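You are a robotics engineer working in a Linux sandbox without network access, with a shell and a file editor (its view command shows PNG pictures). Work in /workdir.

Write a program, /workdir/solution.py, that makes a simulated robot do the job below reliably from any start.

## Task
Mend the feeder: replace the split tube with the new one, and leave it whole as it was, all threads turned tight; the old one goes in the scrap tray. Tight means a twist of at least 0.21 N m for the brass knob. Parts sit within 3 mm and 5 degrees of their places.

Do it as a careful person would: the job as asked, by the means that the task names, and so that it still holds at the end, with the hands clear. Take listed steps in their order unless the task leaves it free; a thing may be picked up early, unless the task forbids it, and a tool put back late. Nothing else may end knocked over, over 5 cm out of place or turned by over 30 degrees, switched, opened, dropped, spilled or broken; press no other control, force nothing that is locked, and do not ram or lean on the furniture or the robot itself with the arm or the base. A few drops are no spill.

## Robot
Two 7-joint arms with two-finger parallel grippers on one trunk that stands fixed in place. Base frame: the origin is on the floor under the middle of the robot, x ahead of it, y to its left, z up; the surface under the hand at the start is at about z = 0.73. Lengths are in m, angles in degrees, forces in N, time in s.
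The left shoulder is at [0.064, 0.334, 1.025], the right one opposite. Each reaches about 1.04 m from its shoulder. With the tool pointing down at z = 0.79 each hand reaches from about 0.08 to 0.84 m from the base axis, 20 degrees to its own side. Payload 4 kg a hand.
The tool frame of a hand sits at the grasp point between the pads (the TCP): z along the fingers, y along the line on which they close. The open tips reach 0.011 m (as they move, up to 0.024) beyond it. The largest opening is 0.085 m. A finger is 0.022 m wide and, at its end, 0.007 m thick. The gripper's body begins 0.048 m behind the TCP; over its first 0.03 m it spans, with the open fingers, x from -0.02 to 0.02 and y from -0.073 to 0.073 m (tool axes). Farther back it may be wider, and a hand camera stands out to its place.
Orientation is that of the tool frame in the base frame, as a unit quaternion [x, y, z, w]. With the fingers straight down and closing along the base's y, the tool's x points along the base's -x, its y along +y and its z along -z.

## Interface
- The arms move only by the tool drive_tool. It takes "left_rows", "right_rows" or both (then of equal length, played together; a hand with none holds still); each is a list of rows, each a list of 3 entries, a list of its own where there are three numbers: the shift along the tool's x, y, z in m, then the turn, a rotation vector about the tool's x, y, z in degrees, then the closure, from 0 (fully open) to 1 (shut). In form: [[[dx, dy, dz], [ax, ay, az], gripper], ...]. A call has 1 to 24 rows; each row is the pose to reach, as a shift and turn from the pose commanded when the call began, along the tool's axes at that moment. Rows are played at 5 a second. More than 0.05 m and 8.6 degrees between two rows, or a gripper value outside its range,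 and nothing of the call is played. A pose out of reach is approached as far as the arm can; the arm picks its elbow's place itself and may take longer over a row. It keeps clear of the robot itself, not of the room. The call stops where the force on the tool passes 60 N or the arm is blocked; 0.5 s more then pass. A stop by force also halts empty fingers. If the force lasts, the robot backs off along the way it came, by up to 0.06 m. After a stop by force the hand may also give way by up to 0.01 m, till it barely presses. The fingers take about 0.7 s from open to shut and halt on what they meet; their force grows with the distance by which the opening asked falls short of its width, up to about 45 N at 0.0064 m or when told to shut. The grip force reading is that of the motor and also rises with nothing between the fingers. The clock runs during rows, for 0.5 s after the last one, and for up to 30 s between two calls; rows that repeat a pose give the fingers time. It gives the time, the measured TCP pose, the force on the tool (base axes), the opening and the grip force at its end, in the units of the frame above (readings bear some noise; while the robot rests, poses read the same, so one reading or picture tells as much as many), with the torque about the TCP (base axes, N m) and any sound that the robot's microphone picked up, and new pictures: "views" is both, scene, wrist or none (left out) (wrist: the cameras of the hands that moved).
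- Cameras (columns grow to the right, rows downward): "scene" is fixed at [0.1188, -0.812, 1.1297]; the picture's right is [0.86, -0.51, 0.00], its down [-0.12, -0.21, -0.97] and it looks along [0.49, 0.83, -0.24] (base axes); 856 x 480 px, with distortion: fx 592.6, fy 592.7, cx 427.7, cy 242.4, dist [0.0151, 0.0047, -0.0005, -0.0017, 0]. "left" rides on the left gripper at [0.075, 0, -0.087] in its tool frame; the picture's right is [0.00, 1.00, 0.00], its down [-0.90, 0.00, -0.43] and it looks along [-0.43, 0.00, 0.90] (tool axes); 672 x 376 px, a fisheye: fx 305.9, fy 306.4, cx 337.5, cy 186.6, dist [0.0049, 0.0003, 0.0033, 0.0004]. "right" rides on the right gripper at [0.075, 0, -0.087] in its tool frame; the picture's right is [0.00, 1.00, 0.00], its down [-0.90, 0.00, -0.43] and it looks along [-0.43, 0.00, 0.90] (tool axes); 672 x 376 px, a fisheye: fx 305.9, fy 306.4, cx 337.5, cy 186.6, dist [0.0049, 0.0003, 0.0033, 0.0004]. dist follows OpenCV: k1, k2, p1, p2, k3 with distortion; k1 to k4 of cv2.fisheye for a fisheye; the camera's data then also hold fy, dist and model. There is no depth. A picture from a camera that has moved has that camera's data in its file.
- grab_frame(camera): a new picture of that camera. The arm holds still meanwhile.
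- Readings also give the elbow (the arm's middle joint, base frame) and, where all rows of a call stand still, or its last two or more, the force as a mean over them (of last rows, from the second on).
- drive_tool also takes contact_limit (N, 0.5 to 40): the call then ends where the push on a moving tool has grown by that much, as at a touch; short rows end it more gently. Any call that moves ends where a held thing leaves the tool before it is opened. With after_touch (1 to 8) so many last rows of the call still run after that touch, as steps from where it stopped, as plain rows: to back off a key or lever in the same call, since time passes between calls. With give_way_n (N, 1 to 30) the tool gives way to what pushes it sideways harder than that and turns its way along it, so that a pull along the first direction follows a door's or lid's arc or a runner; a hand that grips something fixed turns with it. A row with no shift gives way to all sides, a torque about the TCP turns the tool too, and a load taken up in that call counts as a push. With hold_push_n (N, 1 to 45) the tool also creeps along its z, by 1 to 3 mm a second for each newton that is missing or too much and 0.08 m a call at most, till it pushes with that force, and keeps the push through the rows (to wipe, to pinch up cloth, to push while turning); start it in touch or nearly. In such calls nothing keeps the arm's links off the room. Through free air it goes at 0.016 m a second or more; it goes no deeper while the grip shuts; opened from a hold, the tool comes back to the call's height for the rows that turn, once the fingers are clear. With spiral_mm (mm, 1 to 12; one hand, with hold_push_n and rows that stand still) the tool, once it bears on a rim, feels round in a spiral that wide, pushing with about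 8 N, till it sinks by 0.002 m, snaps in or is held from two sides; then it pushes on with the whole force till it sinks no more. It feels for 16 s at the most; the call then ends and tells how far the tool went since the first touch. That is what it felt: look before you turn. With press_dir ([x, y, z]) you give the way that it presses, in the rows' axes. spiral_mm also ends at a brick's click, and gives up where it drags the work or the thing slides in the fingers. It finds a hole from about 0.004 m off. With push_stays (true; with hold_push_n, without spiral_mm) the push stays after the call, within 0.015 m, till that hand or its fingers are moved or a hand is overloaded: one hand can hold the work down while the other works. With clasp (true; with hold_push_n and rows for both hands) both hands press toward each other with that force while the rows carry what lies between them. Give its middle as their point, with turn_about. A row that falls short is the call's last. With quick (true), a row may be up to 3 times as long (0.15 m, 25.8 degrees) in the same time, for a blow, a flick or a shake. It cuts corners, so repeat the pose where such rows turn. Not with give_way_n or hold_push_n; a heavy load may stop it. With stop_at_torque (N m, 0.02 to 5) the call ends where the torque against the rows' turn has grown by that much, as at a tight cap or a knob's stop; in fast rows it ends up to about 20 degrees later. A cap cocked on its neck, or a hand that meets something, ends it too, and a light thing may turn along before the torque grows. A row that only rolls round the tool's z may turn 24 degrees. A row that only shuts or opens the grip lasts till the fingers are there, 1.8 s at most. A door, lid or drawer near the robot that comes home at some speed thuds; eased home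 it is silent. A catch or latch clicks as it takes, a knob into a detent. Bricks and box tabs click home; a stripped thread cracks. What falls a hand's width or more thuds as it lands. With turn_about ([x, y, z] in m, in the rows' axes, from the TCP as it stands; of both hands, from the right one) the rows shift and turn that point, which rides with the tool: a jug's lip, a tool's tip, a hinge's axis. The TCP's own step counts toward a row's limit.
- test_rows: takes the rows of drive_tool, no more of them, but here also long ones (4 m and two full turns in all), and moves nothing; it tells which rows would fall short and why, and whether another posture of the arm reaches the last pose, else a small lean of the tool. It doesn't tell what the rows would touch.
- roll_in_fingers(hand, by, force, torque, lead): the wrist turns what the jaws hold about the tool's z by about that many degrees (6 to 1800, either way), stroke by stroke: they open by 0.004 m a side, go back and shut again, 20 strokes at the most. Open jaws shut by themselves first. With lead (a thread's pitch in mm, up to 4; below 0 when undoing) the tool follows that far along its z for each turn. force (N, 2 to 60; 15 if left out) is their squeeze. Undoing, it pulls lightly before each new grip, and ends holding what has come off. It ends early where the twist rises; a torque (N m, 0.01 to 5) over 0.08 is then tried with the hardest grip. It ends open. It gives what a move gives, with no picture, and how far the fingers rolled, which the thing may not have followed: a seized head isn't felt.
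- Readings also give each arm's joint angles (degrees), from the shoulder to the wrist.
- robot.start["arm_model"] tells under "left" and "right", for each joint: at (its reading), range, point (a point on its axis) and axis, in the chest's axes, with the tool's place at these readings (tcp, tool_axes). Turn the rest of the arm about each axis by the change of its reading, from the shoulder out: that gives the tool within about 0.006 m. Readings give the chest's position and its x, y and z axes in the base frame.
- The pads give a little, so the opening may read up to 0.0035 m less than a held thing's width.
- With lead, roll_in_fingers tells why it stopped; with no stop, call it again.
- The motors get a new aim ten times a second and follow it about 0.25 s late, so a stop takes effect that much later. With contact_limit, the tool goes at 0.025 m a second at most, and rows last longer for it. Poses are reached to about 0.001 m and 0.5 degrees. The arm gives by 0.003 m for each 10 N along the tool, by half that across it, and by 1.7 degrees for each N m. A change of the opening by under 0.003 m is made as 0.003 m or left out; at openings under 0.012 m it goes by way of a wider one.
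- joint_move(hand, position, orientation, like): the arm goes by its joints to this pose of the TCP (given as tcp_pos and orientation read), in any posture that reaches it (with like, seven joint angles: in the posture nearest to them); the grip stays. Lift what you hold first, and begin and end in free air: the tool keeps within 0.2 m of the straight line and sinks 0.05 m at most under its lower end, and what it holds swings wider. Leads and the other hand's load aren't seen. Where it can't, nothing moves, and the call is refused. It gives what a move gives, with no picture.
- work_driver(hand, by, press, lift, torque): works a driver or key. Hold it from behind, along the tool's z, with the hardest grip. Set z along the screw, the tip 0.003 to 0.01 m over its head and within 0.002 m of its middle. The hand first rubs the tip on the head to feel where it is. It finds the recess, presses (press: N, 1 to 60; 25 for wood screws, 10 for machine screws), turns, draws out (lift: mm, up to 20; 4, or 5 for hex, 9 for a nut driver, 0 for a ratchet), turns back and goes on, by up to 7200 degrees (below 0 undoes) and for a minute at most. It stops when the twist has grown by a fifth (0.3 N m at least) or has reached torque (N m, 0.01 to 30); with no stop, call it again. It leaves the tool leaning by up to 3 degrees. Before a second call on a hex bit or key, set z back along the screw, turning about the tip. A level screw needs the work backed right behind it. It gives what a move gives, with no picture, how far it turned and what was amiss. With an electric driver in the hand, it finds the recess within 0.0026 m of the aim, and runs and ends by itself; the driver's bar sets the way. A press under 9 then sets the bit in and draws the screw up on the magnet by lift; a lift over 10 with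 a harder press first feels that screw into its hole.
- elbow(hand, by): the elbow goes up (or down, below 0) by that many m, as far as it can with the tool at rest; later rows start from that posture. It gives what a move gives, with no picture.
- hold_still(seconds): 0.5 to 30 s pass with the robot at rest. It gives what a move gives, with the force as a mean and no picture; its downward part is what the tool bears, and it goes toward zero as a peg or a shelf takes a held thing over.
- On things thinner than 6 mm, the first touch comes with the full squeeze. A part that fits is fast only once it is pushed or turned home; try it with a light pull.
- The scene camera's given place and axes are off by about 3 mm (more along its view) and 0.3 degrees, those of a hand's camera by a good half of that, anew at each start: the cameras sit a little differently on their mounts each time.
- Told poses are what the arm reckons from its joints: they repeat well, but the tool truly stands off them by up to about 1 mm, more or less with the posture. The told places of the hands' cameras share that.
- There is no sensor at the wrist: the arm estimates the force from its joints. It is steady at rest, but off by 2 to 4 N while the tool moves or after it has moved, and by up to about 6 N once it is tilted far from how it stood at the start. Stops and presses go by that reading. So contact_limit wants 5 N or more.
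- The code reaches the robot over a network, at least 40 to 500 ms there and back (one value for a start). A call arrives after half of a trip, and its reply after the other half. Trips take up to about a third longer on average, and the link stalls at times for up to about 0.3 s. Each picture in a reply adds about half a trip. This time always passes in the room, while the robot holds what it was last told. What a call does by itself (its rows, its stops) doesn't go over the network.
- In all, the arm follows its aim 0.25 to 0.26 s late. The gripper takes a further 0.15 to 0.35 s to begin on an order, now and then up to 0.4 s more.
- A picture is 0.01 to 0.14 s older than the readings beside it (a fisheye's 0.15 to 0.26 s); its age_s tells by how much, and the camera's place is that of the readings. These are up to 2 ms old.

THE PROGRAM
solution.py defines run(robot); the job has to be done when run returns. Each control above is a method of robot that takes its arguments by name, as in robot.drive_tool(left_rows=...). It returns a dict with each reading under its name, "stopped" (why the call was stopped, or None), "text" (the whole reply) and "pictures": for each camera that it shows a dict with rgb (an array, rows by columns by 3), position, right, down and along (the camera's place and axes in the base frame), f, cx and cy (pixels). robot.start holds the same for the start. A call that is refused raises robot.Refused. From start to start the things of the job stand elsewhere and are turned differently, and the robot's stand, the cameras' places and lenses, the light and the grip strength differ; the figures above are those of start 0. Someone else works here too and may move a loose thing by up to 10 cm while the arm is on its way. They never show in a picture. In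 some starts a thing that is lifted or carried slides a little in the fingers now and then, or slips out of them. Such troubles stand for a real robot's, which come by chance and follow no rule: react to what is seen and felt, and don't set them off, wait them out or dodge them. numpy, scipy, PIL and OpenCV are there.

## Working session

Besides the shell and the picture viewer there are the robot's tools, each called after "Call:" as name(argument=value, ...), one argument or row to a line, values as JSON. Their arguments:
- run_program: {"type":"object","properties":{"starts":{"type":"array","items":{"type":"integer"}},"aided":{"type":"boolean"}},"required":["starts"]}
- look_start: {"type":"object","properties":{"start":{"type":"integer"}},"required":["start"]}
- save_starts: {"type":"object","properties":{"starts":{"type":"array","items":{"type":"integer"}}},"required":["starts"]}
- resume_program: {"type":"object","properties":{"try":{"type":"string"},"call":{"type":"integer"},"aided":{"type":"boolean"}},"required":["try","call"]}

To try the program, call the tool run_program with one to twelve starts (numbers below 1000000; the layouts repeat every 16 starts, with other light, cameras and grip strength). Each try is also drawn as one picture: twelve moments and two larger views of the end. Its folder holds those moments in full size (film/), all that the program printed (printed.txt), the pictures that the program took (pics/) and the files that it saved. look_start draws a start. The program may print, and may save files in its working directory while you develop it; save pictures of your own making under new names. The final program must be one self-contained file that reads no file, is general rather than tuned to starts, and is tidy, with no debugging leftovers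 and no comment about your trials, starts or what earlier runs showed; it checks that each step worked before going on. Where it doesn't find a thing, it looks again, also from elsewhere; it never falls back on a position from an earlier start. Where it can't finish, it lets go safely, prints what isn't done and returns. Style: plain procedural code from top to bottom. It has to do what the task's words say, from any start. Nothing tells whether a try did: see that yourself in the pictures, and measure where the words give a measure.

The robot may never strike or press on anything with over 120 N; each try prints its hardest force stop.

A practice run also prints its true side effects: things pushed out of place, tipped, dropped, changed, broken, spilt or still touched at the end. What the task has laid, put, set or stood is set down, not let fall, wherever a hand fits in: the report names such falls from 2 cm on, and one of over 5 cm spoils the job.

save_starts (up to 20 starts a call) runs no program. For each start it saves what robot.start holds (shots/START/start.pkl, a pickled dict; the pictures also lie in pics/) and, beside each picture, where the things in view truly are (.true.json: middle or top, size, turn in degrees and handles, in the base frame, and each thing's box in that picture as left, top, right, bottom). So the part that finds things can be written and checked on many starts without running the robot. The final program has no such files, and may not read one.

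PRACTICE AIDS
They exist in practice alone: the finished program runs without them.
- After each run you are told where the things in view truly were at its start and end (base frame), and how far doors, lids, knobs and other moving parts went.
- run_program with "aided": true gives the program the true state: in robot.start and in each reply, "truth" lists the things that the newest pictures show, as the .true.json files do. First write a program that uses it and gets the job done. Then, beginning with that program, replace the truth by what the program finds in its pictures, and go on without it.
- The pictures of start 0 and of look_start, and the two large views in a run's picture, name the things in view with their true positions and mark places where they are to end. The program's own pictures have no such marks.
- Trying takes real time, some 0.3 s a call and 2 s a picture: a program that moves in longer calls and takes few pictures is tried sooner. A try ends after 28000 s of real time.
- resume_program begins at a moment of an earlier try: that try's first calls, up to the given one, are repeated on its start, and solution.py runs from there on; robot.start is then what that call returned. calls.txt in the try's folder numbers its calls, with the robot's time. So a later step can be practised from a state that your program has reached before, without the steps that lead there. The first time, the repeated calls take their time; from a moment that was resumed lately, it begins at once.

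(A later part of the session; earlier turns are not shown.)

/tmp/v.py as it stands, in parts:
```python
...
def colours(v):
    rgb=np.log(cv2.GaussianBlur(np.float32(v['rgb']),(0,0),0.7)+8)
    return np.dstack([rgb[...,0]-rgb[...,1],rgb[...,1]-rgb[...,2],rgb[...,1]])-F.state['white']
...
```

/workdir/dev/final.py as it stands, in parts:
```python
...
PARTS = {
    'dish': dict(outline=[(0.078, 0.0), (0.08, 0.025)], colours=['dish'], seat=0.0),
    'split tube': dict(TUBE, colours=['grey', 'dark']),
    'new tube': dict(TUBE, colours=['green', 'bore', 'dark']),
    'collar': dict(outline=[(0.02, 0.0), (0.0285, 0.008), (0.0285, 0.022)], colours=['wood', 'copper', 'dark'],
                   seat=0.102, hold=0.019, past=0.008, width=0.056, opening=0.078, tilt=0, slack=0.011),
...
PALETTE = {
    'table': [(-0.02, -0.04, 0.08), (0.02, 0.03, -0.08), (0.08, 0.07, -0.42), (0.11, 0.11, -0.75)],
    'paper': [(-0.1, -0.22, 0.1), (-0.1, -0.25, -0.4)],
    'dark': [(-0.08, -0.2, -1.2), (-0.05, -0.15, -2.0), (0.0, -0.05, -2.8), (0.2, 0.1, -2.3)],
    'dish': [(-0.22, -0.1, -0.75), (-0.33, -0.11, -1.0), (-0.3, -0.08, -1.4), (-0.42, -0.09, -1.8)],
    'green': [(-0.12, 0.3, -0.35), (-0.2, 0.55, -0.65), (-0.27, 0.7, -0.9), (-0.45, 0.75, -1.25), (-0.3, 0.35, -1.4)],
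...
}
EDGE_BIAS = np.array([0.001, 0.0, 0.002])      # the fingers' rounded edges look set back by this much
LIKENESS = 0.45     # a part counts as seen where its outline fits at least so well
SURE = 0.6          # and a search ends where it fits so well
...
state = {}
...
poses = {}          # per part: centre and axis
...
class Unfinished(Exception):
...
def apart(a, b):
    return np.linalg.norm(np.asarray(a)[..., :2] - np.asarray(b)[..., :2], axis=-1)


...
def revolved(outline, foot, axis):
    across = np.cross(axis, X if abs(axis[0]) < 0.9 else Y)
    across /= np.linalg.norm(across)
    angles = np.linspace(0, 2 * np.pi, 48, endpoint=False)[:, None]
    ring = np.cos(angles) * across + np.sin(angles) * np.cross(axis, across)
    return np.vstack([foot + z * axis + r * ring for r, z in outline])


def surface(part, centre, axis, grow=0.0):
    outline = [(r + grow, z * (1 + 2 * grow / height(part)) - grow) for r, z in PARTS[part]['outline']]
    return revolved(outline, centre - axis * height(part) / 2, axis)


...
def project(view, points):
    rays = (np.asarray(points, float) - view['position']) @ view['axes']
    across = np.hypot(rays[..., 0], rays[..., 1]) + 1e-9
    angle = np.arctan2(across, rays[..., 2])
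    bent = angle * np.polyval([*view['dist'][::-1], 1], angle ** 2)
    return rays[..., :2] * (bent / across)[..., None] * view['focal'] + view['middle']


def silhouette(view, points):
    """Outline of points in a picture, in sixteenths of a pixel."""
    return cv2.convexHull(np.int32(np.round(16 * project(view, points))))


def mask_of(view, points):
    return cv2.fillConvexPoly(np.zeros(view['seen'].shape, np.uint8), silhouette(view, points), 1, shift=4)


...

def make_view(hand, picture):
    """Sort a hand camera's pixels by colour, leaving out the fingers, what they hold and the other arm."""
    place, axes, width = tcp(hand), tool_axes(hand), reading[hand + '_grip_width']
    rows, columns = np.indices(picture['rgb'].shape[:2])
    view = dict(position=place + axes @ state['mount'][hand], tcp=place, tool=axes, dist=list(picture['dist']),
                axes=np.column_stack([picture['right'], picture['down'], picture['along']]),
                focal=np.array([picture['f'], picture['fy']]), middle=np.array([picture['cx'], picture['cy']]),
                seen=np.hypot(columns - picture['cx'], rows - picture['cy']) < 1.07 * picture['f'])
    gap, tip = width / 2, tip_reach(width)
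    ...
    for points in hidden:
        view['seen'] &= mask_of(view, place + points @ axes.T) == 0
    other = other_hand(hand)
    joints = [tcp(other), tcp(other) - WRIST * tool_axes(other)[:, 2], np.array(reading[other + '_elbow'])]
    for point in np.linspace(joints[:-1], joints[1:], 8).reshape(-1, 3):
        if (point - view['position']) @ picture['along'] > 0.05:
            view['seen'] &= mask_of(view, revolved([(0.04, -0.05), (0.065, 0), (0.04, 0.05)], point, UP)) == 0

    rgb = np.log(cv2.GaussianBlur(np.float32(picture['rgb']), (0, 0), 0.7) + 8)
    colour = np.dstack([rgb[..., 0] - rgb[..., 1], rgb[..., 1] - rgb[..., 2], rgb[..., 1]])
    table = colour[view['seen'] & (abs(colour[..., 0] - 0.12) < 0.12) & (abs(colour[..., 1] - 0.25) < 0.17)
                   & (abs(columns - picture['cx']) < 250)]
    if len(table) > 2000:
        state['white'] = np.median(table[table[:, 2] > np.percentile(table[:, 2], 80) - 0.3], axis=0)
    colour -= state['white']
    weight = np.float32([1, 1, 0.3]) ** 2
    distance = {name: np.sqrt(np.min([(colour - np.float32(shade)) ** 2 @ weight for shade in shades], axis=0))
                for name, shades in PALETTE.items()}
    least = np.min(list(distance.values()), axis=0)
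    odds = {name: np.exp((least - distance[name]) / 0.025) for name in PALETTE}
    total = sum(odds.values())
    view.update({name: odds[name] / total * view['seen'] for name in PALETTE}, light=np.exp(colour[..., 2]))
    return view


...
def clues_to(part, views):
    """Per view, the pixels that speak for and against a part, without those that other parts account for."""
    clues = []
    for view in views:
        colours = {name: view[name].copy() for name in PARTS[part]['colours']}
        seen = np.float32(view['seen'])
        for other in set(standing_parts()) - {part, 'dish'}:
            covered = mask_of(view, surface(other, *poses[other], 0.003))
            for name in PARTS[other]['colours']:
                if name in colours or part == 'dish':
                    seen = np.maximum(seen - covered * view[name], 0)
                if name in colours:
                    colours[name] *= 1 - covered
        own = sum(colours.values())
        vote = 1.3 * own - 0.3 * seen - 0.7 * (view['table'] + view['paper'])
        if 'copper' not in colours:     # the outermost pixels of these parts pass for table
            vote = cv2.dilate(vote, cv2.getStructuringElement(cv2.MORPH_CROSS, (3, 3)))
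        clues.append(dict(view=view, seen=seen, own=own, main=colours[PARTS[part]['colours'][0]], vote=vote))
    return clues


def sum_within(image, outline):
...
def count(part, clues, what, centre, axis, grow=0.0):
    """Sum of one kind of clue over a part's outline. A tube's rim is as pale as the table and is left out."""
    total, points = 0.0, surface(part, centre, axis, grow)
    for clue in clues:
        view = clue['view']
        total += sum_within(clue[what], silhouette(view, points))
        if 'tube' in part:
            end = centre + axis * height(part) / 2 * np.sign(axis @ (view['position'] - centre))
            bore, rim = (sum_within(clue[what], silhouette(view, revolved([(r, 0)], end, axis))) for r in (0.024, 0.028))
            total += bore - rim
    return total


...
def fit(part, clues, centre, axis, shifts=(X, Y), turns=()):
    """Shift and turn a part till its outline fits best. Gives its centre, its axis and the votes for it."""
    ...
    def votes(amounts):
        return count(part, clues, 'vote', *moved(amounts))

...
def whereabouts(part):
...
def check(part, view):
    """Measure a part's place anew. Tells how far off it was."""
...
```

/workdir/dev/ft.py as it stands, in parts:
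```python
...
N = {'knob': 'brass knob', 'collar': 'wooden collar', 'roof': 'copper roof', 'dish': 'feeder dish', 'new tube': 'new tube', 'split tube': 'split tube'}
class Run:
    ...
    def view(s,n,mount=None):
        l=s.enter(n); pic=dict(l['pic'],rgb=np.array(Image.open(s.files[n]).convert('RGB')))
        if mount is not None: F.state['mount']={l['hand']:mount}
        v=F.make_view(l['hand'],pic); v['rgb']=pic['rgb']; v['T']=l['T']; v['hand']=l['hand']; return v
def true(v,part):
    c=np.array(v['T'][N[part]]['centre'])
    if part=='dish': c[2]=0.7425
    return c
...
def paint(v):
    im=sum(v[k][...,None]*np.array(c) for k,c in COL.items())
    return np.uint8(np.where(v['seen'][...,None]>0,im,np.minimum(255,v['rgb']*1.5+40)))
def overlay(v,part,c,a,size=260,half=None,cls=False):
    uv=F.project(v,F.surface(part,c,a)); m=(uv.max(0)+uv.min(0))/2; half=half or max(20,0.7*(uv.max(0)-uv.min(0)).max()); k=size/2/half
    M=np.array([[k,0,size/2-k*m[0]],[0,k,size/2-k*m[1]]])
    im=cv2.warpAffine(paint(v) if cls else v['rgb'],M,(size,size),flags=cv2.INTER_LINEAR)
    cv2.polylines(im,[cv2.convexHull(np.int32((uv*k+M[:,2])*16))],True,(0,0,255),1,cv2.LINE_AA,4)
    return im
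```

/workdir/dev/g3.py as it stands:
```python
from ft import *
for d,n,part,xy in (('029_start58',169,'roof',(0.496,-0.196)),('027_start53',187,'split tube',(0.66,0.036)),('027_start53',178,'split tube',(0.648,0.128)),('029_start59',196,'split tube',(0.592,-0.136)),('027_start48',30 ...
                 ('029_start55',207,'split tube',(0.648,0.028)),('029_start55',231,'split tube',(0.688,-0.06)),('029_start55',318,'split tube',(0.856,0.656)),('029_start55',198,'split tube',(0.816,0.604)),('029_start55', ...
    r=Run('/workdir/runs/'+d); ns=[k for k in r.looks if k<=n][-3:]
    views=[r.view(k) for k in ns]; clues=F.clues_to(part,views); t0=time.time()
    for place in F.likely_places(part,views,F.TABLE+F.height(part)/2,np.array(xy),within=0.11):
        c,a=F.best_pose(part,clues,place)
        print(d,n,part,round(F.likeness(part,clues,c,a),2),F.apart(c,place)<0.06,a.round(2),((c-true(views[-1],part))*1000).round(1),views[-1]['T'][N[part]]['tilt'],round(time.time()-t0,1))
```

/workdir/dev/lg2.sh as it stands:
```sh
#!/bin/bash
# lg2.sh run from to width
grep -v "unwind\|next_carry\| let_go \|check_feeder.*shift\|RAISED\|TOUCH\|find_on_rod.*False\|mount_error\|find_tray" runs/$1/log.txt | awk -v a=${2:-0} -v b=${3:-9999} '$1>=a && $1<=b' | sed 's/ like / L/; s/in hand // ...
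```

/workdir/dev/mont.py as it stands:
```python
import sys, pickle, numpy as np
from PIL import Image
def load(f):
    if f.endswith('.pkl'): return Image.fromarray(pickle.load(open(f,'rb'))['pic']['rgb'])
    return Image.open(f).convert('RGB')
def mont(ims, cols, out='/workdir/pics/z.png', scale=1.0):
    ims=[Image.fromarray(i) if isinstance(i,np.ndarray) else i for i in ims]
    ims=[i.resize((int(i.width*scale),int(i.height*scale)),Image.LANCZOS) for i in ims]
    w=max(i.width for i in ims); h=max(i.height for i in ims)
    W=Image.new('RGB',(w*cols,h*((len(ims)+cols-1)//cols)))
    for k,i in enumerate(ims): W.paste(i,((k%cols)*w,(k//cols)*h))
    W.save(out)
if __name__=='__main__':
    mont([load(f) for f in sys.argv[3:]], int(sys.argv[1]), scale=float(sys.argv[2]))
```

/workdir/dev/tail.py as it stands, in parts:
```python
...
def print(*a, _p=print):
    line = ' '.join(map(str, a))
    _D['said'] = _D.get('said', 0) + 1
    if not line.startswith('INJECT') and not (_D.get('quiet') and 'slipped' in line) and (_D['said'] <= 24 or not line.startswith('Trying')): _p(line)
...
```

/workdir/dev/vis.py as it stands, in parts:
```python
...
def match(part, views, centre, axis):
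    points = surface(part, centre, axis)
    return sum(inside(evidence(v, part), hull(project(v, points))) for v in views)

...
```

View /workdir/pics/z.png

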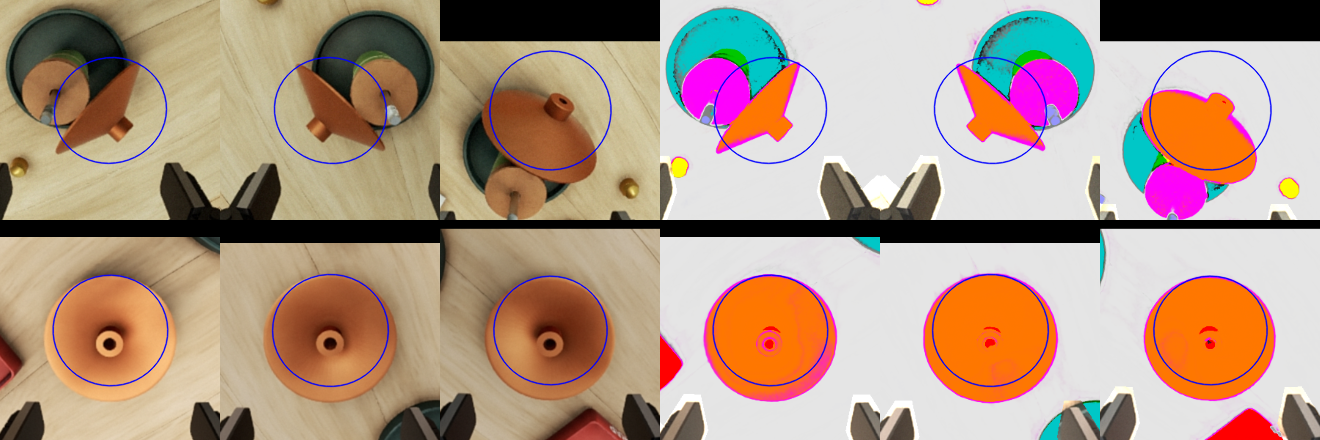

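```bash
cd /workdir && grep -B8 -A7 "recover the feeder is not" runs/037_start79/log.txt | cut -c1-150; echo ===; grep -h "check_feeder dish.*shift" runs/037*/log.txt | awk '{print $8}' | sort -n | sed -n '1,5p' | tr '\n' ' '; echo; for r in 037_start78 037_start82; do grep -B5 "recover the split tube is not\|recover the split tube did not" runs/$r/log.txt | grep -v "let_go\|unwind" | cut -c1-160; done; grep -h -B5 "recover the collar has been" runs/037_start8[23]/log.txt | grep "check \|MOVED" | cut -c1-150
```

```text
469  705.2   ! drive_tool ['stopped in row 14 (left hand): TOUCH'] [0.477, 0.111, 0.754]
472  710.4 let_go left [0.478, 0.112, 0.96, 100.642, 70.0] [-55.2, 77.3, -83.7, 119.6, 22.0, 18.1, 64.2] 
473  710.4 check collar shift 0.7 like 0.692 err [0.4, 0.8, 0.0] tilt 0 table 
475  714.8 next_carry ('collar', 'rod') 
479  719.5 check collar shift 4.3 like 0.487 err [4.6, 1.6, 0.0] tilt 0 table 
481  721.4 check collar shift 3.8 like 0.941 err [0.9, 0.6, 0.0] tilt 0 table 
492  734.5 pick collar rod True left [0.48, 0.1, 0.773, 150.586, 0.0] later 0 in hand err [0.7, -0.0, -0.3] tilt 0 [2.8, 52.0, -42.8, 98.2, 45.4, 48.7
498  740.5 check_feeder RAISED the feeder is not where it was like 0.425
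498  740.5 recover the feeder is not where it was 
504  754.2   ! drive_tool ['stopped in row 11 (left hand): TOUCH'] [0.54, 0.081, 0.761]
507  758.9 let_go left [0.539, 0.08, 0.96, 151.915, 0.0] [2.6, 44.6, -50.9, 71.7, 33.6, 78.9, -23.0] 
508  758.9 check collar shift 2.7 like 0.696 err [2.0, 1.8, 0.0] tilt 0 table 
513  765.1 check_feeder dish shift 1.5 like 0.766 err [0.3, 1.6, -0.0] tilt 0 
513  765.1 next_carry ('collar', 'rod') 
517  768.5 check collar shift 1.1 like 0.693 err [1.0, 2.0, 0.0] tilt 0 table 
519  770.5 check collar shift 0.9 like 0.831 err [1.2, 1.1, 0.0] tilt 0 table 
===
0.679 0.712 0.743 0.753 0.76 
179  317.3 next_carry ('split tube', 'tray') 
184  324.8 check_feeder dish shift 1.0 like 0.835 err [-0.4, 0.2, -0.0] tilt 0 
184  324.8 check RAISED the split tube is not where it should be like 0.779
184  324.8 pick RAISED the split tube is not where it should be like 0.779
187  328.0 recover the split tube is not where it should be 
--
195  339.2 check split tube shift 0.7 like 0.839 err [-1.3, -0.5, 0.0] tilt 0 rod 
197  341.0 check_feeder dish shift 0.1 like 0.835 err [-0.4, -0.5, -0.0] tilt 0 
197  341.0 check RAISED the split tube is not where it should be like 0.795
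197  341.0 pick RAISED the split tube is not where it should be like 0.795
200  344.8 recover the split tube is not where it should be 
--
349  572.3 check split tube shift 2.3 like 0.944 err [-1.4, 1.4, 19.8] tilt 0 astray 
351  573.9 check split tube shift 1.9 like 0.934 err [-0.0, 0.1, 19.8] tilt 0 astray 
359  585.7 pick split tube tray True right [0.706, -0.183, 0.857, 223.182, 40.0] later 40 in hand err [13.2, -0.3, -14.2] tilt 0 [-8.8, 45.2, -16.2, 94.5, -55.1
365  597.3   ! drive_tool ['stopped in row 10 (right hand): TOUCH'] [0.734, 0.152, 0.839]
366  599.0   ! drive_tool ['stopped in row 5 (right hand): TOUCH'] [0.734, 0.153, 0.839]
366  599.0 recover the split tube did not come to rest on the tray 
188  351.1 next_carry ('split tube', 'tray') 
193  358.2 check_feeder dish shift 2.9 like 0.777 err [1.5, 0.1, -0.0] tilt 0 
193  358.2 check RAISED the split tube is not where it should be like 0.804
193  358.2 pick RAISED the split tube is not where it should be like 0.804
196  361.8 recover the split tube is not where it should be 
369  636.6 MOVED wooden collar [0.485, 0.085, 0.741] [0.46, 0.055, 0.741] 0
369  636.6 check collar shift 54.4 like 0.961 err [2.4, 3.6, 0.0] tilt 0 table 
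370  638.1 MOVED wooden collar [0.46, 0.055, 0.741] [0.442, 0.033, 0.741] 0
376  645.4 check collar shift 31.6 like 0.943 err [-0.5, 2.0, 0.0] tilt 0 table 
282  463.5 MOVED wooden collar [0.499, 0.1, 0.741] [0.462, 0.156, 0.741] 0
283  463.5 check collar shift 64.2 like 0.926 err [3.8, -3.6, 0.0] tilt 0 table 
284  464.7 MOVED wooden collar [0.461, 0.158, 0.741] [0.455, 0.167, 0.741] 0
290  471.1 check collar shift 16.7 like 0.823 err [0.3, 1.1, 0.0] tilt 0 table 
```

```bash
cd /workdir && dev/lg2.sh 037_start78 140 232 165; echo; dev/lg2.sh 037_start82 150 225 165; cd dev; cat > g6.py <<'E'
from ft import *
r=Run('/workdir/runs/037_start79')
rows=[]
for n,part in ((479,'collar'),(498,'dish')):
    v=r.view(n); im=v['rgb'].copy(); uv=F.project(v,F.surface(part,*F.poses[part]))
    cv2.polylines(im,[cv2.convexHull(np.int32(uv*16))],True,(0,0,255),1,cv2.LINE_AA,4); rows.append(np.hstack([im,paint(v)]))
    print(F.state['white'])
Image.fromarray(np.vstack(rows)).save('/workdir/pics/z.png')
E
python g6.py
```

```text
140  265.8   sighting roof 0.955 [0.463, -0.018, 0.751] [0.0, 0.0, 1.0] err [-0.6, 0.7, 0.0] tilt 0
140  265.8 find roof [0.463, -0.018, 0.751] [0.0, 0.0, 1.0] err [-0.6, 0.7, 0.0] tilt 0 table 
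145  271.6 check collar shift 1.7 L0.893 err [1.0, 1.2, 0.0] tilt 0 rod 
147  273.1 check collar shift 0.9 L0.933 err [0.5, 0.4, 0.0] tilt 0 rod 
157  285.1 pick collar table True right [0.706, -0.183, 0.875, 193.329, 0.0] later 0 err [-0.7, 0.1, 0.3] tilt 0 [26.4, 60.8, 42.3, 45.6, -35.9, 83.1, 16.0] 
160  289.1   ! ['heard: thud'] [0.581, -0.18, 0.954]
161  291.0 INJECT collar [0.581, -0.18, 0.954]
165  298.6 recover the collar slipped out of the fingers 
171  305.1 examine collar [0.648, -0.184]
179  317.3   sighting collar 0.792 [0.646, -0.184, 0.765] [0.0, 0.0, -1.0] err [2.8, -0.1, 4.2] tilt 35
179  317.3 find collar [0.646, -0.184, 0.765] [0.0, 0.0, -1.0] err [2.8, -0.1, 4.2] tilt 35 astray 
187  328.0 recover the split tube is not where it should be 
189  330.2 find_on_rod split tube True L0.648 
189  330.2 find split tube [0.705, -0.183, 0.79] [0.0, 0.0, 1.0] err [-1.4, 0.2, 0.0] tilt 0 rod 
195  339.2 check split tube shift 0.7 L0.839 err [-1.3, -0.5, 0.0] tilt 0 rod 
200  344.8 recover the split tube is not where it should be 
208  356.3 examine split tube [0.7, -0.188]
216  367.9   sighting split tube 0.732 [0.705, -0.184, 0.81] [0.0, 0.0, 1.0] err [-0.6, -0.8, 19.8] tilt 0
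216  367.9 find split tube [0.705, -0.184, 0.81] [0.0, 0.0, 1.0] err [-0.6, -0.8, 19.8] tilt 0 astray cpu 3.4
221  377.2 check collar shift 0.9 L0.821 err [3.7, -0.4, 4.2] tilt 35 astray 
223  379.1 check collar shift 0.4 L0.828 err [3.7, -0.0, 4.2] tilt 35 astray 
228  387.6 pick collar table False right [0.637, -0.187, 0.788, 194.447, 60.0] later -30 err [5.6, 1.3, 0.8] tilt 35 [30.5, 58.8, 22.7, 128.6, 6.8, -65.9, -21.2] 

155  300.3 check collar shift 4.2 L0.85 err [3.3, -1.9, 0.0] tilt 0 rod 
157  302.2 check collar shift 0.9 L0.937 err [3.3, -2.8, 0.0] tilt 0 rod 
164  312.7 pick collar table True left [0.534, -0.073, 0.874, 119.139, 0.0] later 0 err [3.8, -1.2, -0.3] tilt 0 [32.9, 52.2, -17.0, 58.8, 14.0, 70.8, 12.4] 
166  314.7 MOVED copper roof [0.564, -0.136, 0.8] [0.562, -0.132, 0.799] 61
167  316.9   ! ['heard: thud'] [0.506, 0.048, 0.952]
168  318.7 INJECT collar [0.506, 0.048, 0.952]
172  326.6 recover the collar slipped out of the fingers 
180  338.2 examine collar [0.536, 0.076]
188  351.1   sighting collar 0.926 [0.54, 0.064, 0.758] [0.376, 0.927, 0.0] err [0.5, 1.1, 0.5] tilt 90
188  351.1 find collar [0.54, 0.064, 0.758] [0.376, 0.927, 0.0] err [0.5, 1.1, 0.5] tilt 90 astray 
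196  361.8 recover the split tube is not where it should be 
204  375.6 examine split tube [0.536, -0.032]
212  389.4   sighting split tube 0.702 [0.531, -0.066, 0.804] [0.0, 0.0, 1.0] err [-0.5, 4.4, 14.4] tilt 0
212  389.4 find split tube [0.531, -0.066, 0.804] [0.0, 0.0, 1.0] err [-0.5, 4.4, 14.4] tilt 0 astray cpu 3.5
219  406.3 check collar shift 0.9 L0.905 err [1.3, 0.8, 0.5] tilt 90 astray 
221  408.4 check collar shift 0.9 L0.943 err [1.5, 1.6, 0.5] tilt 90 astray 
[0.02491903 0.15914416 5.545679  ]
[0.02645111 0.16279984 5.5443234 ]
```

View /workdir/pics/z.png

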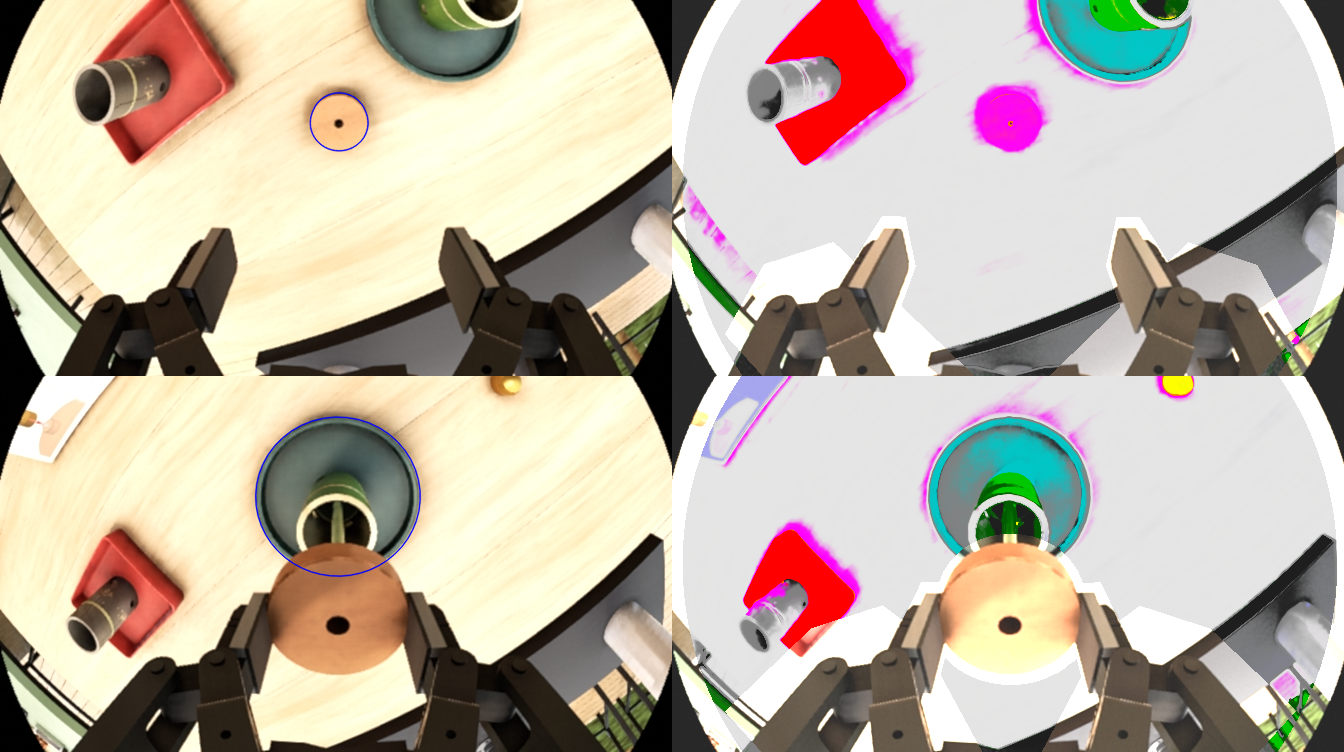

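```bash
cd /workdir/dev; cat > g9.py <<'E'
from ft import *
import glob
out=[]
for d in sorted(glob.glob('/workdir/runs/0[23][24679]_*')):
    try: r=Run(d)
    except Exception: continue
    for h in ('left','right'):
        ns=[n for n in r.looks if r.looks[n]['hand']==h]
        cl=[]
        for n in ns[2:30:4]:
            im=np.array(Image.open(r.files[n]).convert('RGB'))[20:220,150:520]
            cl.append((im[...,0]>=250).mean())
        out.append((round(max(cl),2),round(float(np.median(cl)),2),d[-11:],h))
out.sort(reverse=True); print(len(out)); print(out[:16])
r=Run('/workdir/runs/037_start79')
for n in (479,498):
    im=np.float32(Image.open(r.files[n]).convert('RGB'))[:230,60:620].reshape(-1,3)
    l=np.log(im+8); c=np.c_[l[:,0]-l[:,1],l[:,1]-l[:,2]]
    m=(c[:,0]>-0.02)&(c[:,0]<0.24)&(c[:,1]>0.08)&(c[:,1]<0.42)
    for lo in range(120,250,15):
        k=m&(im[:,1]>=lo)&(im[:,1]<lo+15); print(lo,k.sum(),np.median(im[k],axis=0),np.median(c[k],axis=0).round(2))
    break
rows=[]
for d,n in (('037_start78',184),('037_start78',197),('037_start82',193)):
    r=Run('/workdir/runs/'+d); v=r.view(n); p='split tube'
    c,a,_=F.fit(p,F.clues_to(p,[v]),*F.poses[p]); print((c-true(v,p)).round(4))
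    rows.append(np.vstack([overlay(v,p,c,a,size=330,half=90,cls=k) for k in (False,True)]))
Image.fromarray(np.hstack(rows)).save('/workdir/pics/z.png')
E
python g9.py
```

```text
100
[(np.float64(0.76), 0.53, '037_start79', 'left'), (np.float64(0.75), 0.14, '024_start17', 'left'), (np.float64(0.74), 0.54, '032_start67', 'left'), (np.float64(0.68), 0.02, '032_start67', 'right'), (np.float64(0.65), 0.07, '037_start82', 'left'), (np.float64(0.61), 0.02, '032_start68', 'left'), (np.float64(0.6), 0.09, '032_start69', 'left'), (np.float64(0.58), 0.02, '032_start71', 'right'), (np.float64(0.53), 0.4, '026_start44', 'left'), (np.float64(0.53), 0.0, '026_start12', 'right'), (np.float64(0.51), 0.4, '026_start30', 'right'), (np.float64(0.49), 0.06, '029_start59', 'left'), (np.float64(0.34), 0.07, '032_start70', 'right'), (np.float64(0.29), 0.18, '032_start71', 'left'), (np.float64(0.28), 0.11, '026_start46', 'left'), (np.float64(0.22), 0.01, '029_start55', 'left')]
120 489 [148. 128. 101.] [0.14 0.21]
135 462 [167. 142. 110.] [0.14 0.23]
150 693 [191. 158. 119.] [0.19 0.27]
165 874 [208. 172. 131.] [0.19 0.27]
180 1350 [225. 189. 144.] [0.17 0.26]
195 3533 [241. 202. 153.] [0.16 0.26]
210 4054 [250. 218. 174.] [0.13 0.22]
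225 11481 [255. 235. 194.] [0.08 0.18]
240 54739 [255. 250. 212.] [0.02 0.16]
[0.0028 0.0008 0.    ]
[ 0.0042 -0.001   0.    ]
[0.0004 0.0067 0.    ]
```

View /workdir/pics/z.png

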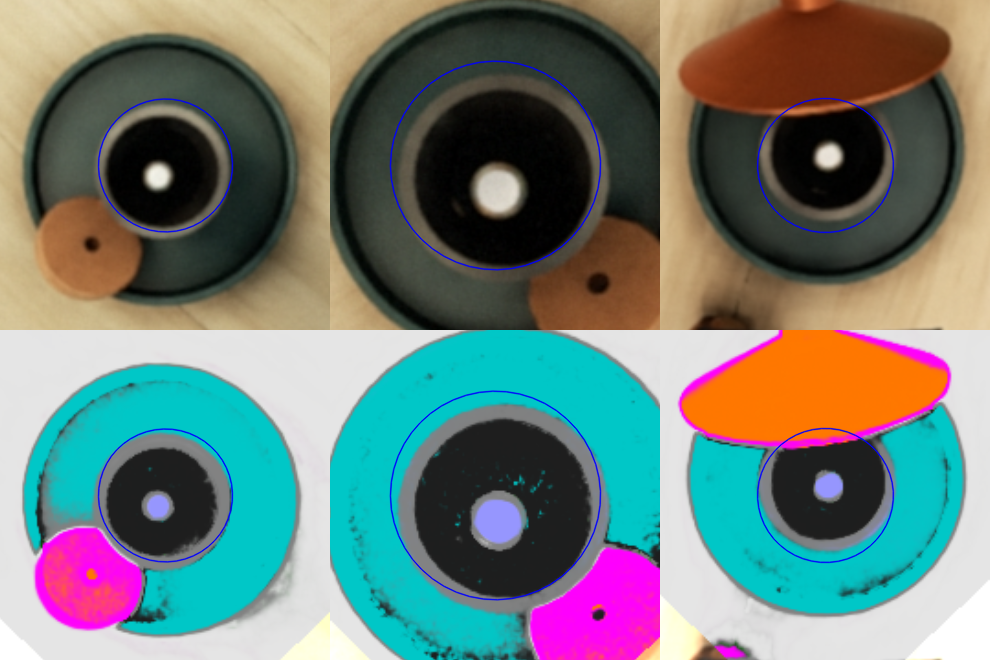

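```bash
cd /workdir/dev; cp final.py final_v3.py; cat > reg.py <<'E'
# regression of check() over saved looks:  reg.py module runs...
import sys, importlib
sys.modules['final']=importlib.import_module(sys.argv[1])
from ft import *
import re, collections
res=collections.defaultdict(list)
_l=F.likeness; L=[None]
def lk(*a):
    L[0]=_l(*a); return L[0]
F.likeness=lk
for d in sys.argv[2:]:
    try: r=Run(d)
    except Exception as e: print(d,e); continue
    lines=open(d+'/log.txt').read().split('\n')
    for i,line in enumerate(lines):
        m=re.match(r'\s*(\d+)\s+[\d.]+ check(_feeder)? (.+?) shift',line)
        if not m or int(m[1]) not in r.looks or i>len(lines)-4: continue
        n,part=int(m[1]),m[3]; v=r.view(n)
        if N[part] not in v['T']: continue
        w='feeder' if m[2] else F.whereabouts(part)
        if w=='astray': continue
        clues=F.clues_to(part,[v]); c0=F.poses[part][0]
        if F.apart(c0,true(v,part))>0.015: continue
        c,a,_=F.fit(part,clues,*F.poses[part]); lk(part,clues,c,a)
        res[part,w].append((L[0],1000*F.apart(c,true(v,part))))
for k,x in sorted(res.items()):
    x=np.array(x); print(f"{k[0]:10s} {k[1]:6s} {len(x):3d} L {x[:,0].min():.2f} {np.median(x[:,0]):.2f} err {np.median(x[:,1]):.1f} {np.percentile(x[:,1],90):.1f} {x[:,1].max():.1f}")
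E
python - <<'E'
s=open('final.py').read()
def rep(a,b,n=1):
    global s
    assert s.count(a)==n,(s.count(a),a)
    s=s.replace(a,b)
a=s.index("    rgb = np.log(cv2.GaussianBlur"); b=s.index("    least = np.min(list(distance")
s=s[:a]+'''    logs = np.log(cv2.GaussianBlur(np.float32(picture['rgb']), (0, 0), 0.7) + 8)
    colour = logs @ TO_COLOUR
    table = view['seen'] & (abs(colour[..., 0] - 0.12) < 0.12) & (abs(colour[..., 1] - 0.25) < 0.17) & (abs(columns - picture['cx']) < 250)
    unclipped = table & (logs[..., 0] < CLIPPED - 0.04)
    if unclipped.sum() > 2000:
        state['white'] = np.r_[lit_colour(colour[unclipped])[:2], lit_colour(colour[table])[2]]
    weight = np.float32([1, 1, 0.3]) ** 2
    distance = {name: np.sqrt(np.min([(colour - as_recorded(shade)) ** 2 @ weight for shade in shades], axis=0))
                for name, shades in PALETTE.items()}
'''+s[b:]
rep("light=np.exp(colour[..., 2]))","light=np.exp(colour[..., 2] - state['white'][2]))")
rep('''def make_view(hand, picture):''','''def lit_colour(colours):
    return np.median(colours[colours[:, 2] > np.percentile(colours[:, 2], 80) - 0.3], axis=0)


def as_recorded(shade):
    """A shade as the camera records it in the present light, which may be too bright for it."""
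    return np.float32(np.minimum((shade + state['white']) @ np.linalg.inv(TO_COLOUR), CLIPPED) @ TO_COLOUR)


def make_view(hand, picture):''')
rep('''EDGE_BIAS =''','''TO_COLOUR = np.float32([[1, 0, 0], [-1, 1, 1], [0, -1, 0]])
CLIPPED = np.log(255 + 8)
EDGE_BIAS =''')
rep('''        clues.append(dict(view=view, seen=seen, own=own, main=colours[PARTS[part]['colours'][0]], vote=vote))''',
'''        clues.append(dict(view=view, seen=seen, own=own, main=colours[PARTS[part]['colours'][0]], vote=vote,
                          pale=view['grey'] + view['table'] + view['paper']))''')
rep('''    """Sum of one kind of clue over a part's outline. A tube's rim is as pale as the table and is left out."""''',
'''    """Sum of one kind of clue over a part's outline. On a tube's rim only pale pixels count, as votes."""''')
rep('''            bore, rim = (sum_within(clue[what], silhouette(view, revolved([(r, 0)], end, axis))) for r in (0.024, 0.028))
            total += bore - rim
''','''            for r, sign in ((0.024, 1), (0.028, -1)):
                circle = silhouette(view, revolved([(r, 0)], end, axis))
                total += sign * sum_within(clue[what], circle)
                if what == 'vote':
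                    total -= sign * RIMW * sum_within(clue['pale'], circle)
''')
rep("LIKENESS = 0.45","RIMW = 0.5\nLIKENESS = 0.45")
open('final.py','w').write(s)
E
B="/workdir/runs/037_start79 /workdir/runs/032_start67 /workdir/runs/032_start68 /workdir/runs/032_start69 /workdir/runs/037_start82 /workdir/runs/026_start44"
(python reg.py final_v3 $B > /tmp/a.txt &  python reg.py final $B > /tmp/b.txt; wait); paste /tmp/a.txt <(cut -c22- /tmp/b.txt)
B="/workdir/runs/032_start6[0-5] /workdir/runs/037_start78"
(python reg.py final_v3 $B > /tmp/a.txt &  python reg.py final $B > /tmp/b.txt; wait); echo; paste /tmp/a.txt <(cut -c22- /tmp/b.txt)
```

```text
collar     rod     18 L 0.85 0.90 err 1.6 2.1 2.5	 L 0.38 0.89 err 1.6 2.6 17.0
collar     table   29 L 0.49 0.83 err 1.6 2.6 4.8	 L 0.26 0.82 err 1.6 2.6 2.9
dish       feeder  50 L 0.49 0.82 err 1.2 2.6 3.6	 L 0.56 0.82 err 1.3 2.6 3.1
knob       rod     39 L 0.73 0.77 err 0.7 1.6 2.3	 L 0.72 0.77 err 0.8 1.6 2.4
knob       table   17 L 0.71 0.78 err 1.0 2.3 3.1	 L 0.44 0.77 err 1.0 2.4 3.1
new tube   rod      6 L 0.78 0.81 err 0.9 1.4 1.6	 L 0.76 0.80 err 1.0 1.5 1.7
new tube   table   12 L 0.65 0.81 err 0.9 1.5 1.5	 L 0.65 0.81 err 1.0 1.5 1.6
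roof       feeder  70 L 0.79 0.88 err 1.0 1.8 2.1	 L 0.84 0.88 err 1.0 1.9 2.3
roof       rod     18 L 0.93 0.95 err 1.1 1.6 1.8	 L 0.94 0.95 err 1.1 1.7 2.2
roof       table   27 L 0.93 0.96 err 1.4 2.6 3.0	 L 0.93 0.97 err 1.3 2.6 3.0
split tube rod     10 L 0.75 0.85 err 2.0 3.2 5.3	 L 0.86 0.89 err 1.0 1.4 1.9
split tube tray     6 L 0.62 0.78 err 1.3 2.8 3.5	 L 0.74 0.81 err 1.3 2.4 2.5

collar     rod     21 L 0.87 0.89 err 1.1 1.7 1.9	 L 0.87 0.89 err 1.2 1.7 1.9
collar     table   24 L 0.75 0.93 err 1.1 2.6 2.7	 L 0.77 0.93 err 1.1 2.5 2.7
dish       feeder  53 L 0.71 0.83 err 1.1 1.9 2.2	 L 0.71 0.83 err 1.1 1.9 2.2
knob       rod     47 L 0.74 0.77 err 1.1 2.0 2.2	 L 0.74 0.77 err 1.1 2.0 2.2
knob       table   23 L 0.70 0.76 err 1.0 1.7 2.3	 L 0.70 0.75 err 1.0 1.7 2.3
new tube   rod      7 L 0.78 0.81 err 0.7 1.5 2.0	 L 0.78 0.81 err 0.7 1.4 1.9
new tube   table   17 L 0.76 0.82 err 0.9 1.3 1.4	 L 0.76 0.82 err 0.9 1.3 1.3
roof       feeder  87 L 0.78 0.88 err 0.8 1.8 2.5	 L 0.78 0.88 err 0.8 1.8 2.5
roof       rod     21 L 0.79 0.95 err 0.9 1.3 1.6	 L 0.79 0.95 err 0.9 1.3 1.6
roof       table   20 L 0.89 0.97 err 0.8 2.2 2.8	 L 0.90 0.97 err 0.9 2.2 2.8
split tube rod     13 L 0.81 0.86 err 1.2 2.8 3.9	 L 0.83 0.90 err 1.2 1.7 1.9
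split tube table    3 L 0.81 0.81 err 2.2 3.3 3.5	 L 0.82 0.84 err 0.8 1.1 1.2
split tube tray     7 L 0.72 0.84 err 1.7 2.4 2.6	 L 0.72 0.86 err 1.0 1.9 2.4
```

```bash
cd /workdir/dev; sed -i "s|        res\[part,w\].append|        if L[0]<0.62: print('low',d[-11:],n,part,w,round(L[0],2),F.state['white'].round(2),file=sys.stderr)\n        res[part,w].append|" reg.py; B="/workdir/runs/037_start79 /workdir/runs/032_start67 /workdir/runs/032_start68 /workdir/runs/032_start69 /workdir/runs/037_start82 /workdir/runs/026_start44"; python reg.py final $B 2>&1 >/dev/null
```

```text
low 037_start79 473 collar table 0.48 [0.11 0.18 5.45]
low 037_start79 479 collar table 0.31 [0.15 0.25 5.55]
low 037_start79 508 collar table 0.56 [0.12 0.21 5.47]
low 032_start67 96 knob table 0.44 [0.11 0.25 5.57]
low 032_start67 121 collar rod 0.38 [0.1  0.25 5.56]
low 032_start67 145 collar table 0.54 [0.08 0.21 5.54]
low 032_start67 209 collar table 0.26 [0.1  0.24 5.55]
low 032_start67 267 knob table 0.47 [0.09 0.23 5.56]
low 037_start82 157 dish feeder 0.56 [0.19 0.32 5.47]
```

```bash
cd /workdir/dev; cat > g6.py <<'E'
from ft import *
rows=[]
for d,n,part in (('037_start79',479,'collar'),('032_start67',209,'collar'),('032_start67',96,'knob')):
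    r=Run('/workdir/runs/'+d)
    v=r.view(n); rows.append(np.hstack([v['rgb'],paint(v)])[:250])
    im=np.float32(v['rgb'])[:230,100:580].reshape(-1,3)
    l=np.log(im+8); c=np.c_[l[:,0]-l[:,1],l[:,1]-l[:,2]]
    m=(c[:,0]>-0.02)&(c[:,0]<0.24)&(c[:,1]>0.0)&(c[:,1]<0.42)
    print(d,n,F.state['white'].round(2))
    for lo in range(150,260,15):
        k=m&(im[:,1]>=lo)&(im[:,1]<lo+15); print(' ',lo,k.sum(),np.median(im[k],axis=0),np.median(c[k],axis=0).round(2),end=';')
    m=F.mask_of(v,F.surface(part,true(v,part),F.UP,-0.004))>0; print('\n part',np.median(v['rgb'][m],axis=0))
Image.fromarray(np.vstack(rows)).save('/workdir/pics/z.png')
E
python g6.py
```

```text
037_start79 479 [0.15 0.25 5.55]
  150 670 [192. 158. 119.] [0.2  0.27];  165 832 [209. 172. 130.] [0.19 0.27];  180 1298 [226. 189. 143.] [0.17 0.26];  195 3432 [241. 202. 153.] [0.16 0.26];  210 3923 [250. 218. 174.] [0.13 0.22];  225 10844 [255. 235. 194.] [0.08 0.18];  240 44142 [255. 249. 212.] [0.02 0.16];  255 18910 [255. 255. 225.] [0.   0.12];
 part [255. 198. 139.]
032_start67 209 [0.1  0.24 5.55]
  150 386 [184.5 158.  118. ] [0.16 0.29];  165 598 [201. 173. 131.] [0.14 0.28];  180 1325 [215. 187. 141.] [0.13 0.28];  195 2760 [231. 204. 150.] [0.12 0.27];  210 5007 [242. 216. 168.] [0.09 0.24];  225 8108 [252. 234. 190.] [0.07 0.2 ];  240 31616 [255. 253. 216.] [0.   0.15];  255 34518 [255. 255. 232.] [0.   0.09];
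 part [255. 210. 148.]
032_start67 96 [0.11 0.25 5.57]
  150 190 [188. 159. 116.] [0.16 0.29];  165 471 [204. 173. 127.] [0.15 0.29];  180 753 [217. 188. 141.] [0.14 0.28];  195 1300 [230. 203. 154.] [0.12 0.26];  210 2249 [241. 218. 170.] [0.1  0.24];  225 5396 [254. 235. 186.] [0.08 0.21];  240 31198 [254. 254. 227.] [0.   0.11];  255 46373 [255. 255. 236.] [0.   0.07];
 part [210.5 174.   77.5]
```

View /workdir/pics/z.png

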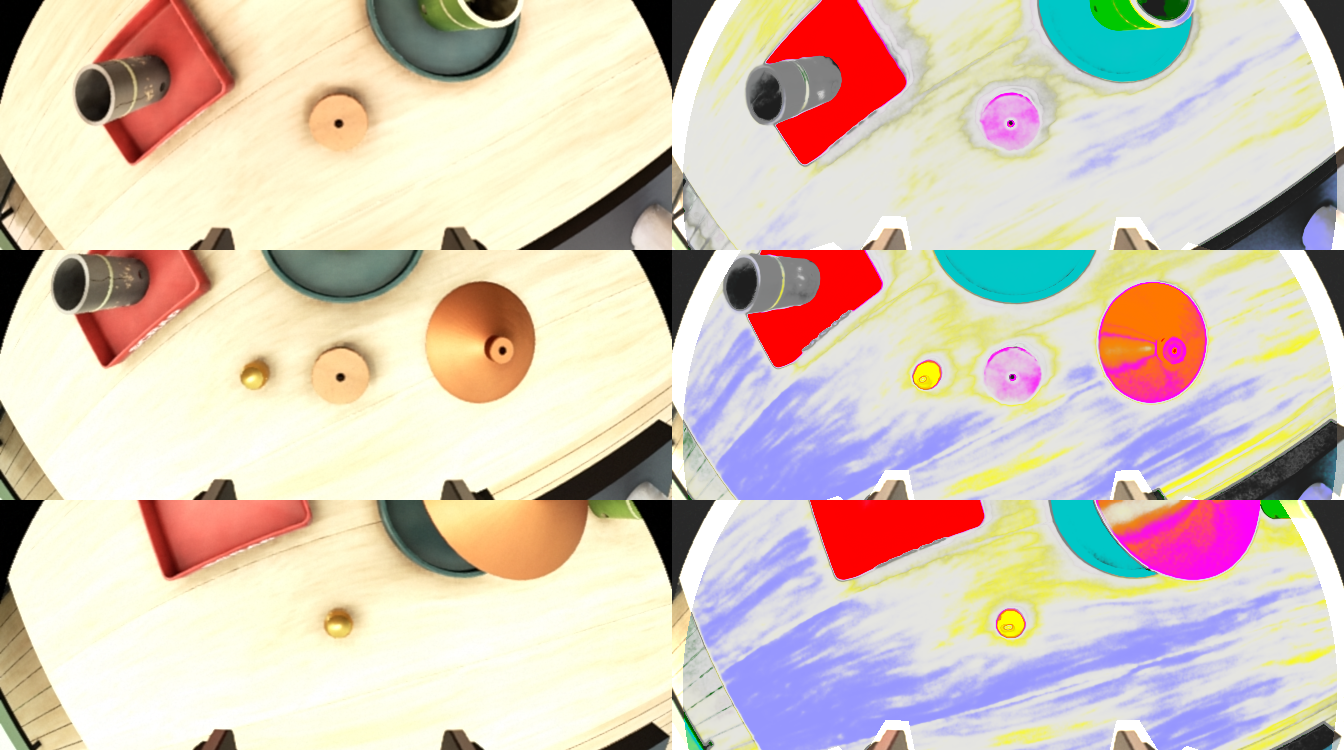

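```bash
cd /workdir/dev; python - <<'E'
s=open('final.py').read()
def rep(a,b,n=1):
    global s
    assert s.count(a)==n,(s.count(a),a)
    s=s.replace(a,b)
a=s.index("    logs = np.log(cv2.GaussianBlur"); b=s.index("    least = np.min(list(distance")
s=s[:a]+'''    rgb = np.log(cv2.GaussianBlur(np.float32(picture['rgb']), (0, 0), 0.7) + 8)
    colour = np.dstack([rgb[..., 0] - rgb[..., 1], rgb[..., 1] - rgb[..., 2], rgb[..., 1]])
    table = view['seen'] & (abs(colour[..., 0] - 0.12) < 0.13) & (abs(colour[..., 1] - 0.25) < 0.19) & (abs(columns - picture['cx']) < 250)
    unclipped = table & (picture['rgb'][..., 0] < 245)
    if unclipped.sum() > 2000:      # an overexposed table looks too pale, and its shadows too warm
        state['white'] = lit_colour(colour[table])
        state['white'][:2] = (state['white'][:2] + lit_colour(colour[unclipped])[:2]) / 2
    colour -= state['white']
    weight = np.float32([1, 1, 0.3]) ** 2
    distance = {name: np.sqrt(np.min([(colour - np.float32(shade)) ** 2 @ weight for shade in shades], axis=0))
                for name, shades in PALETTE.items()}
'''+s[b:]
rep("light=np.exp(colour[..., 2] - state['white'][2]))","light=np.exp(colour[..., 2]))")
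a=s.index("def as_recorded"); b=s.index("def make_view")
s=s[:a]+s[b:]
rep('''TO_COLOUR = np.float32([[1, 0, 0], [-1, 1, 1], [0, -1, 0]])
CLIPPED = np.log(255 + 8)
''','')
rep("RIMW = 0.5\n","")
rep("RIMW","0.5")
open('final.py','w').write(s)
E
B="/workdir/runs/037_start79 /workdir/runs/032_start67 /workdir/runs/032_start68 /workdir/runs/032_start69 /workdir/runs/037_start82 /workdir/runs/026_start44"
(python reg.py final $B > /tmp/a.txt &  python reg.py final /workdir/runs/032_start6[0-5] /workdir/runs/037_start78 > /tmp/b.txt; wait); paste /tmp/a.txt /tmp/b.txt; python g6.py >/dev/null; python g3.py
```

```text
collar     rod     18 L 0.82 0.90 err 1.5 2.4 2.8	collar     rod     21 L 0.87 0.89 err 1.1 1.7 1.9
collar     table   29 L 0.62 0.83 err 1.7 2.7 2.9	collar     table   24 L 0.76 0.93 err 1.1 2.6 2.7
dish       feeder  50 L 0.71 0.82 err 1.2 2.5 3.0	dish       feeder  53 L 0.70 0.84 err 1.2 1.9 2.2
knob       rod     39 L 0.73 0.77 err 0.7 1.6 2.1	knob       rod     47 L 0.74 0.77 err 1.1 2.0 2.2
knob       table   17 L 0.73 0.78 err 1.1 2.3 3.1	knob       table   23 L 0.70 0.76 err 1.0 1.7 2.3
new tube   rod      6 L 0.77 0.81 err 0.9 1.6 1.8	new tube   rod      7 L 0.78 0.81 err 0.7 1.5 1.9
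new tube   table   12 L 0.64 0.81 err 0.9 1.5 1.5	new tube   table   17 L 0.76 0.82 err 1.0 1.3 1.3
roof       feeder  70 L 0.80 0.88 err 1.0 1.9 2.1	roof       feeder  87 L 0.78 0.88 err 0.8 1.8 2.3
roof       rod     18 L 0.94 0.95 err 1.1 1.8 1.9	roof       rod     21 L 0.79 0.95 err 0.9 1.3 1.6
roof       table   27 L 0.93 0.97 err 1.3 2.6 3.0	roof       table   20 L 0.90 0.97 err 0.9 2.2 2.8
split tube rod     10 L 0.86 0.89 err 1.0 1.4 1.9	split tube rod     13 L 0.83 0.90 err 1.2 1.8 1.9
split tube tray     6 L 0.67 0.80 err 1.3 2.3 2.3	split tube table    3 L 0.83 0.84 err 0.8 1.1 1.2
	split tube tray     7 L 0.72 0.86 err 1.0 1.9 2.4
029_start58 169 roof 0.94 True [-0.14  0.4   0.91] [-0.6 -0.  -0.3] 25 1.0
027_start53 187 split tube 0.66 True [0. 0. 1.] [  1.9 -11.1   7.7] 15 2.7
027_start53 178 split tube 0.68 True [-0.   -0.27  0.96] [ 1.4 -1.4 18.5] 15 3.0
029_start59 196 split tube 0.75 True [ 0.06 -0.3   0.95] [-2.2  3.1 18.6] 12 3.0
027_start48 305 new tube 0.82 True [0.59 0.69 0.42] [ 0.4 -0.1  0.5] 65 3.5
029_start55 207 split tube 0.83 True [-0.77  0.64  0.  ] [-0.3 -0.6  0. ] 90 3.1
029_start55 231 split tube 0.74 True [-0.77  0.64  0.  ] [-0.5 -1.   0. ] 90 3.3
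029_start55 318 split tube 0.15 True [0. 0. 1.] [186.2 671.   82.9] 90 3.0
029_start55 318 split tube 0.13 True [0. 0. 1.] [130.2 656.9  22. ] 90 6.0
029_start55 198 split tube 0.24 False [ 0.03 -1.    0.  ] [250.6 668.3   0. ] 90 3.7
029_start55 198 split tube 0.21 True [0. 0. 1.] [207.8 650.6  71.6] 90 6.5
029_start55 274 split tube 0.14 False [-0.01  1.    0.  ] [-548.1  177.6    0. ] 90 3.8
029_start54 110 knob 0.78 True [0.28 0.96 0.  ] [-1.8 -0.4 -0.2] 86 0.8
029_start57 281 roof 0.96 True [0. 0. 1.] [-0.4  0.2  0. ] 0 1.0
```

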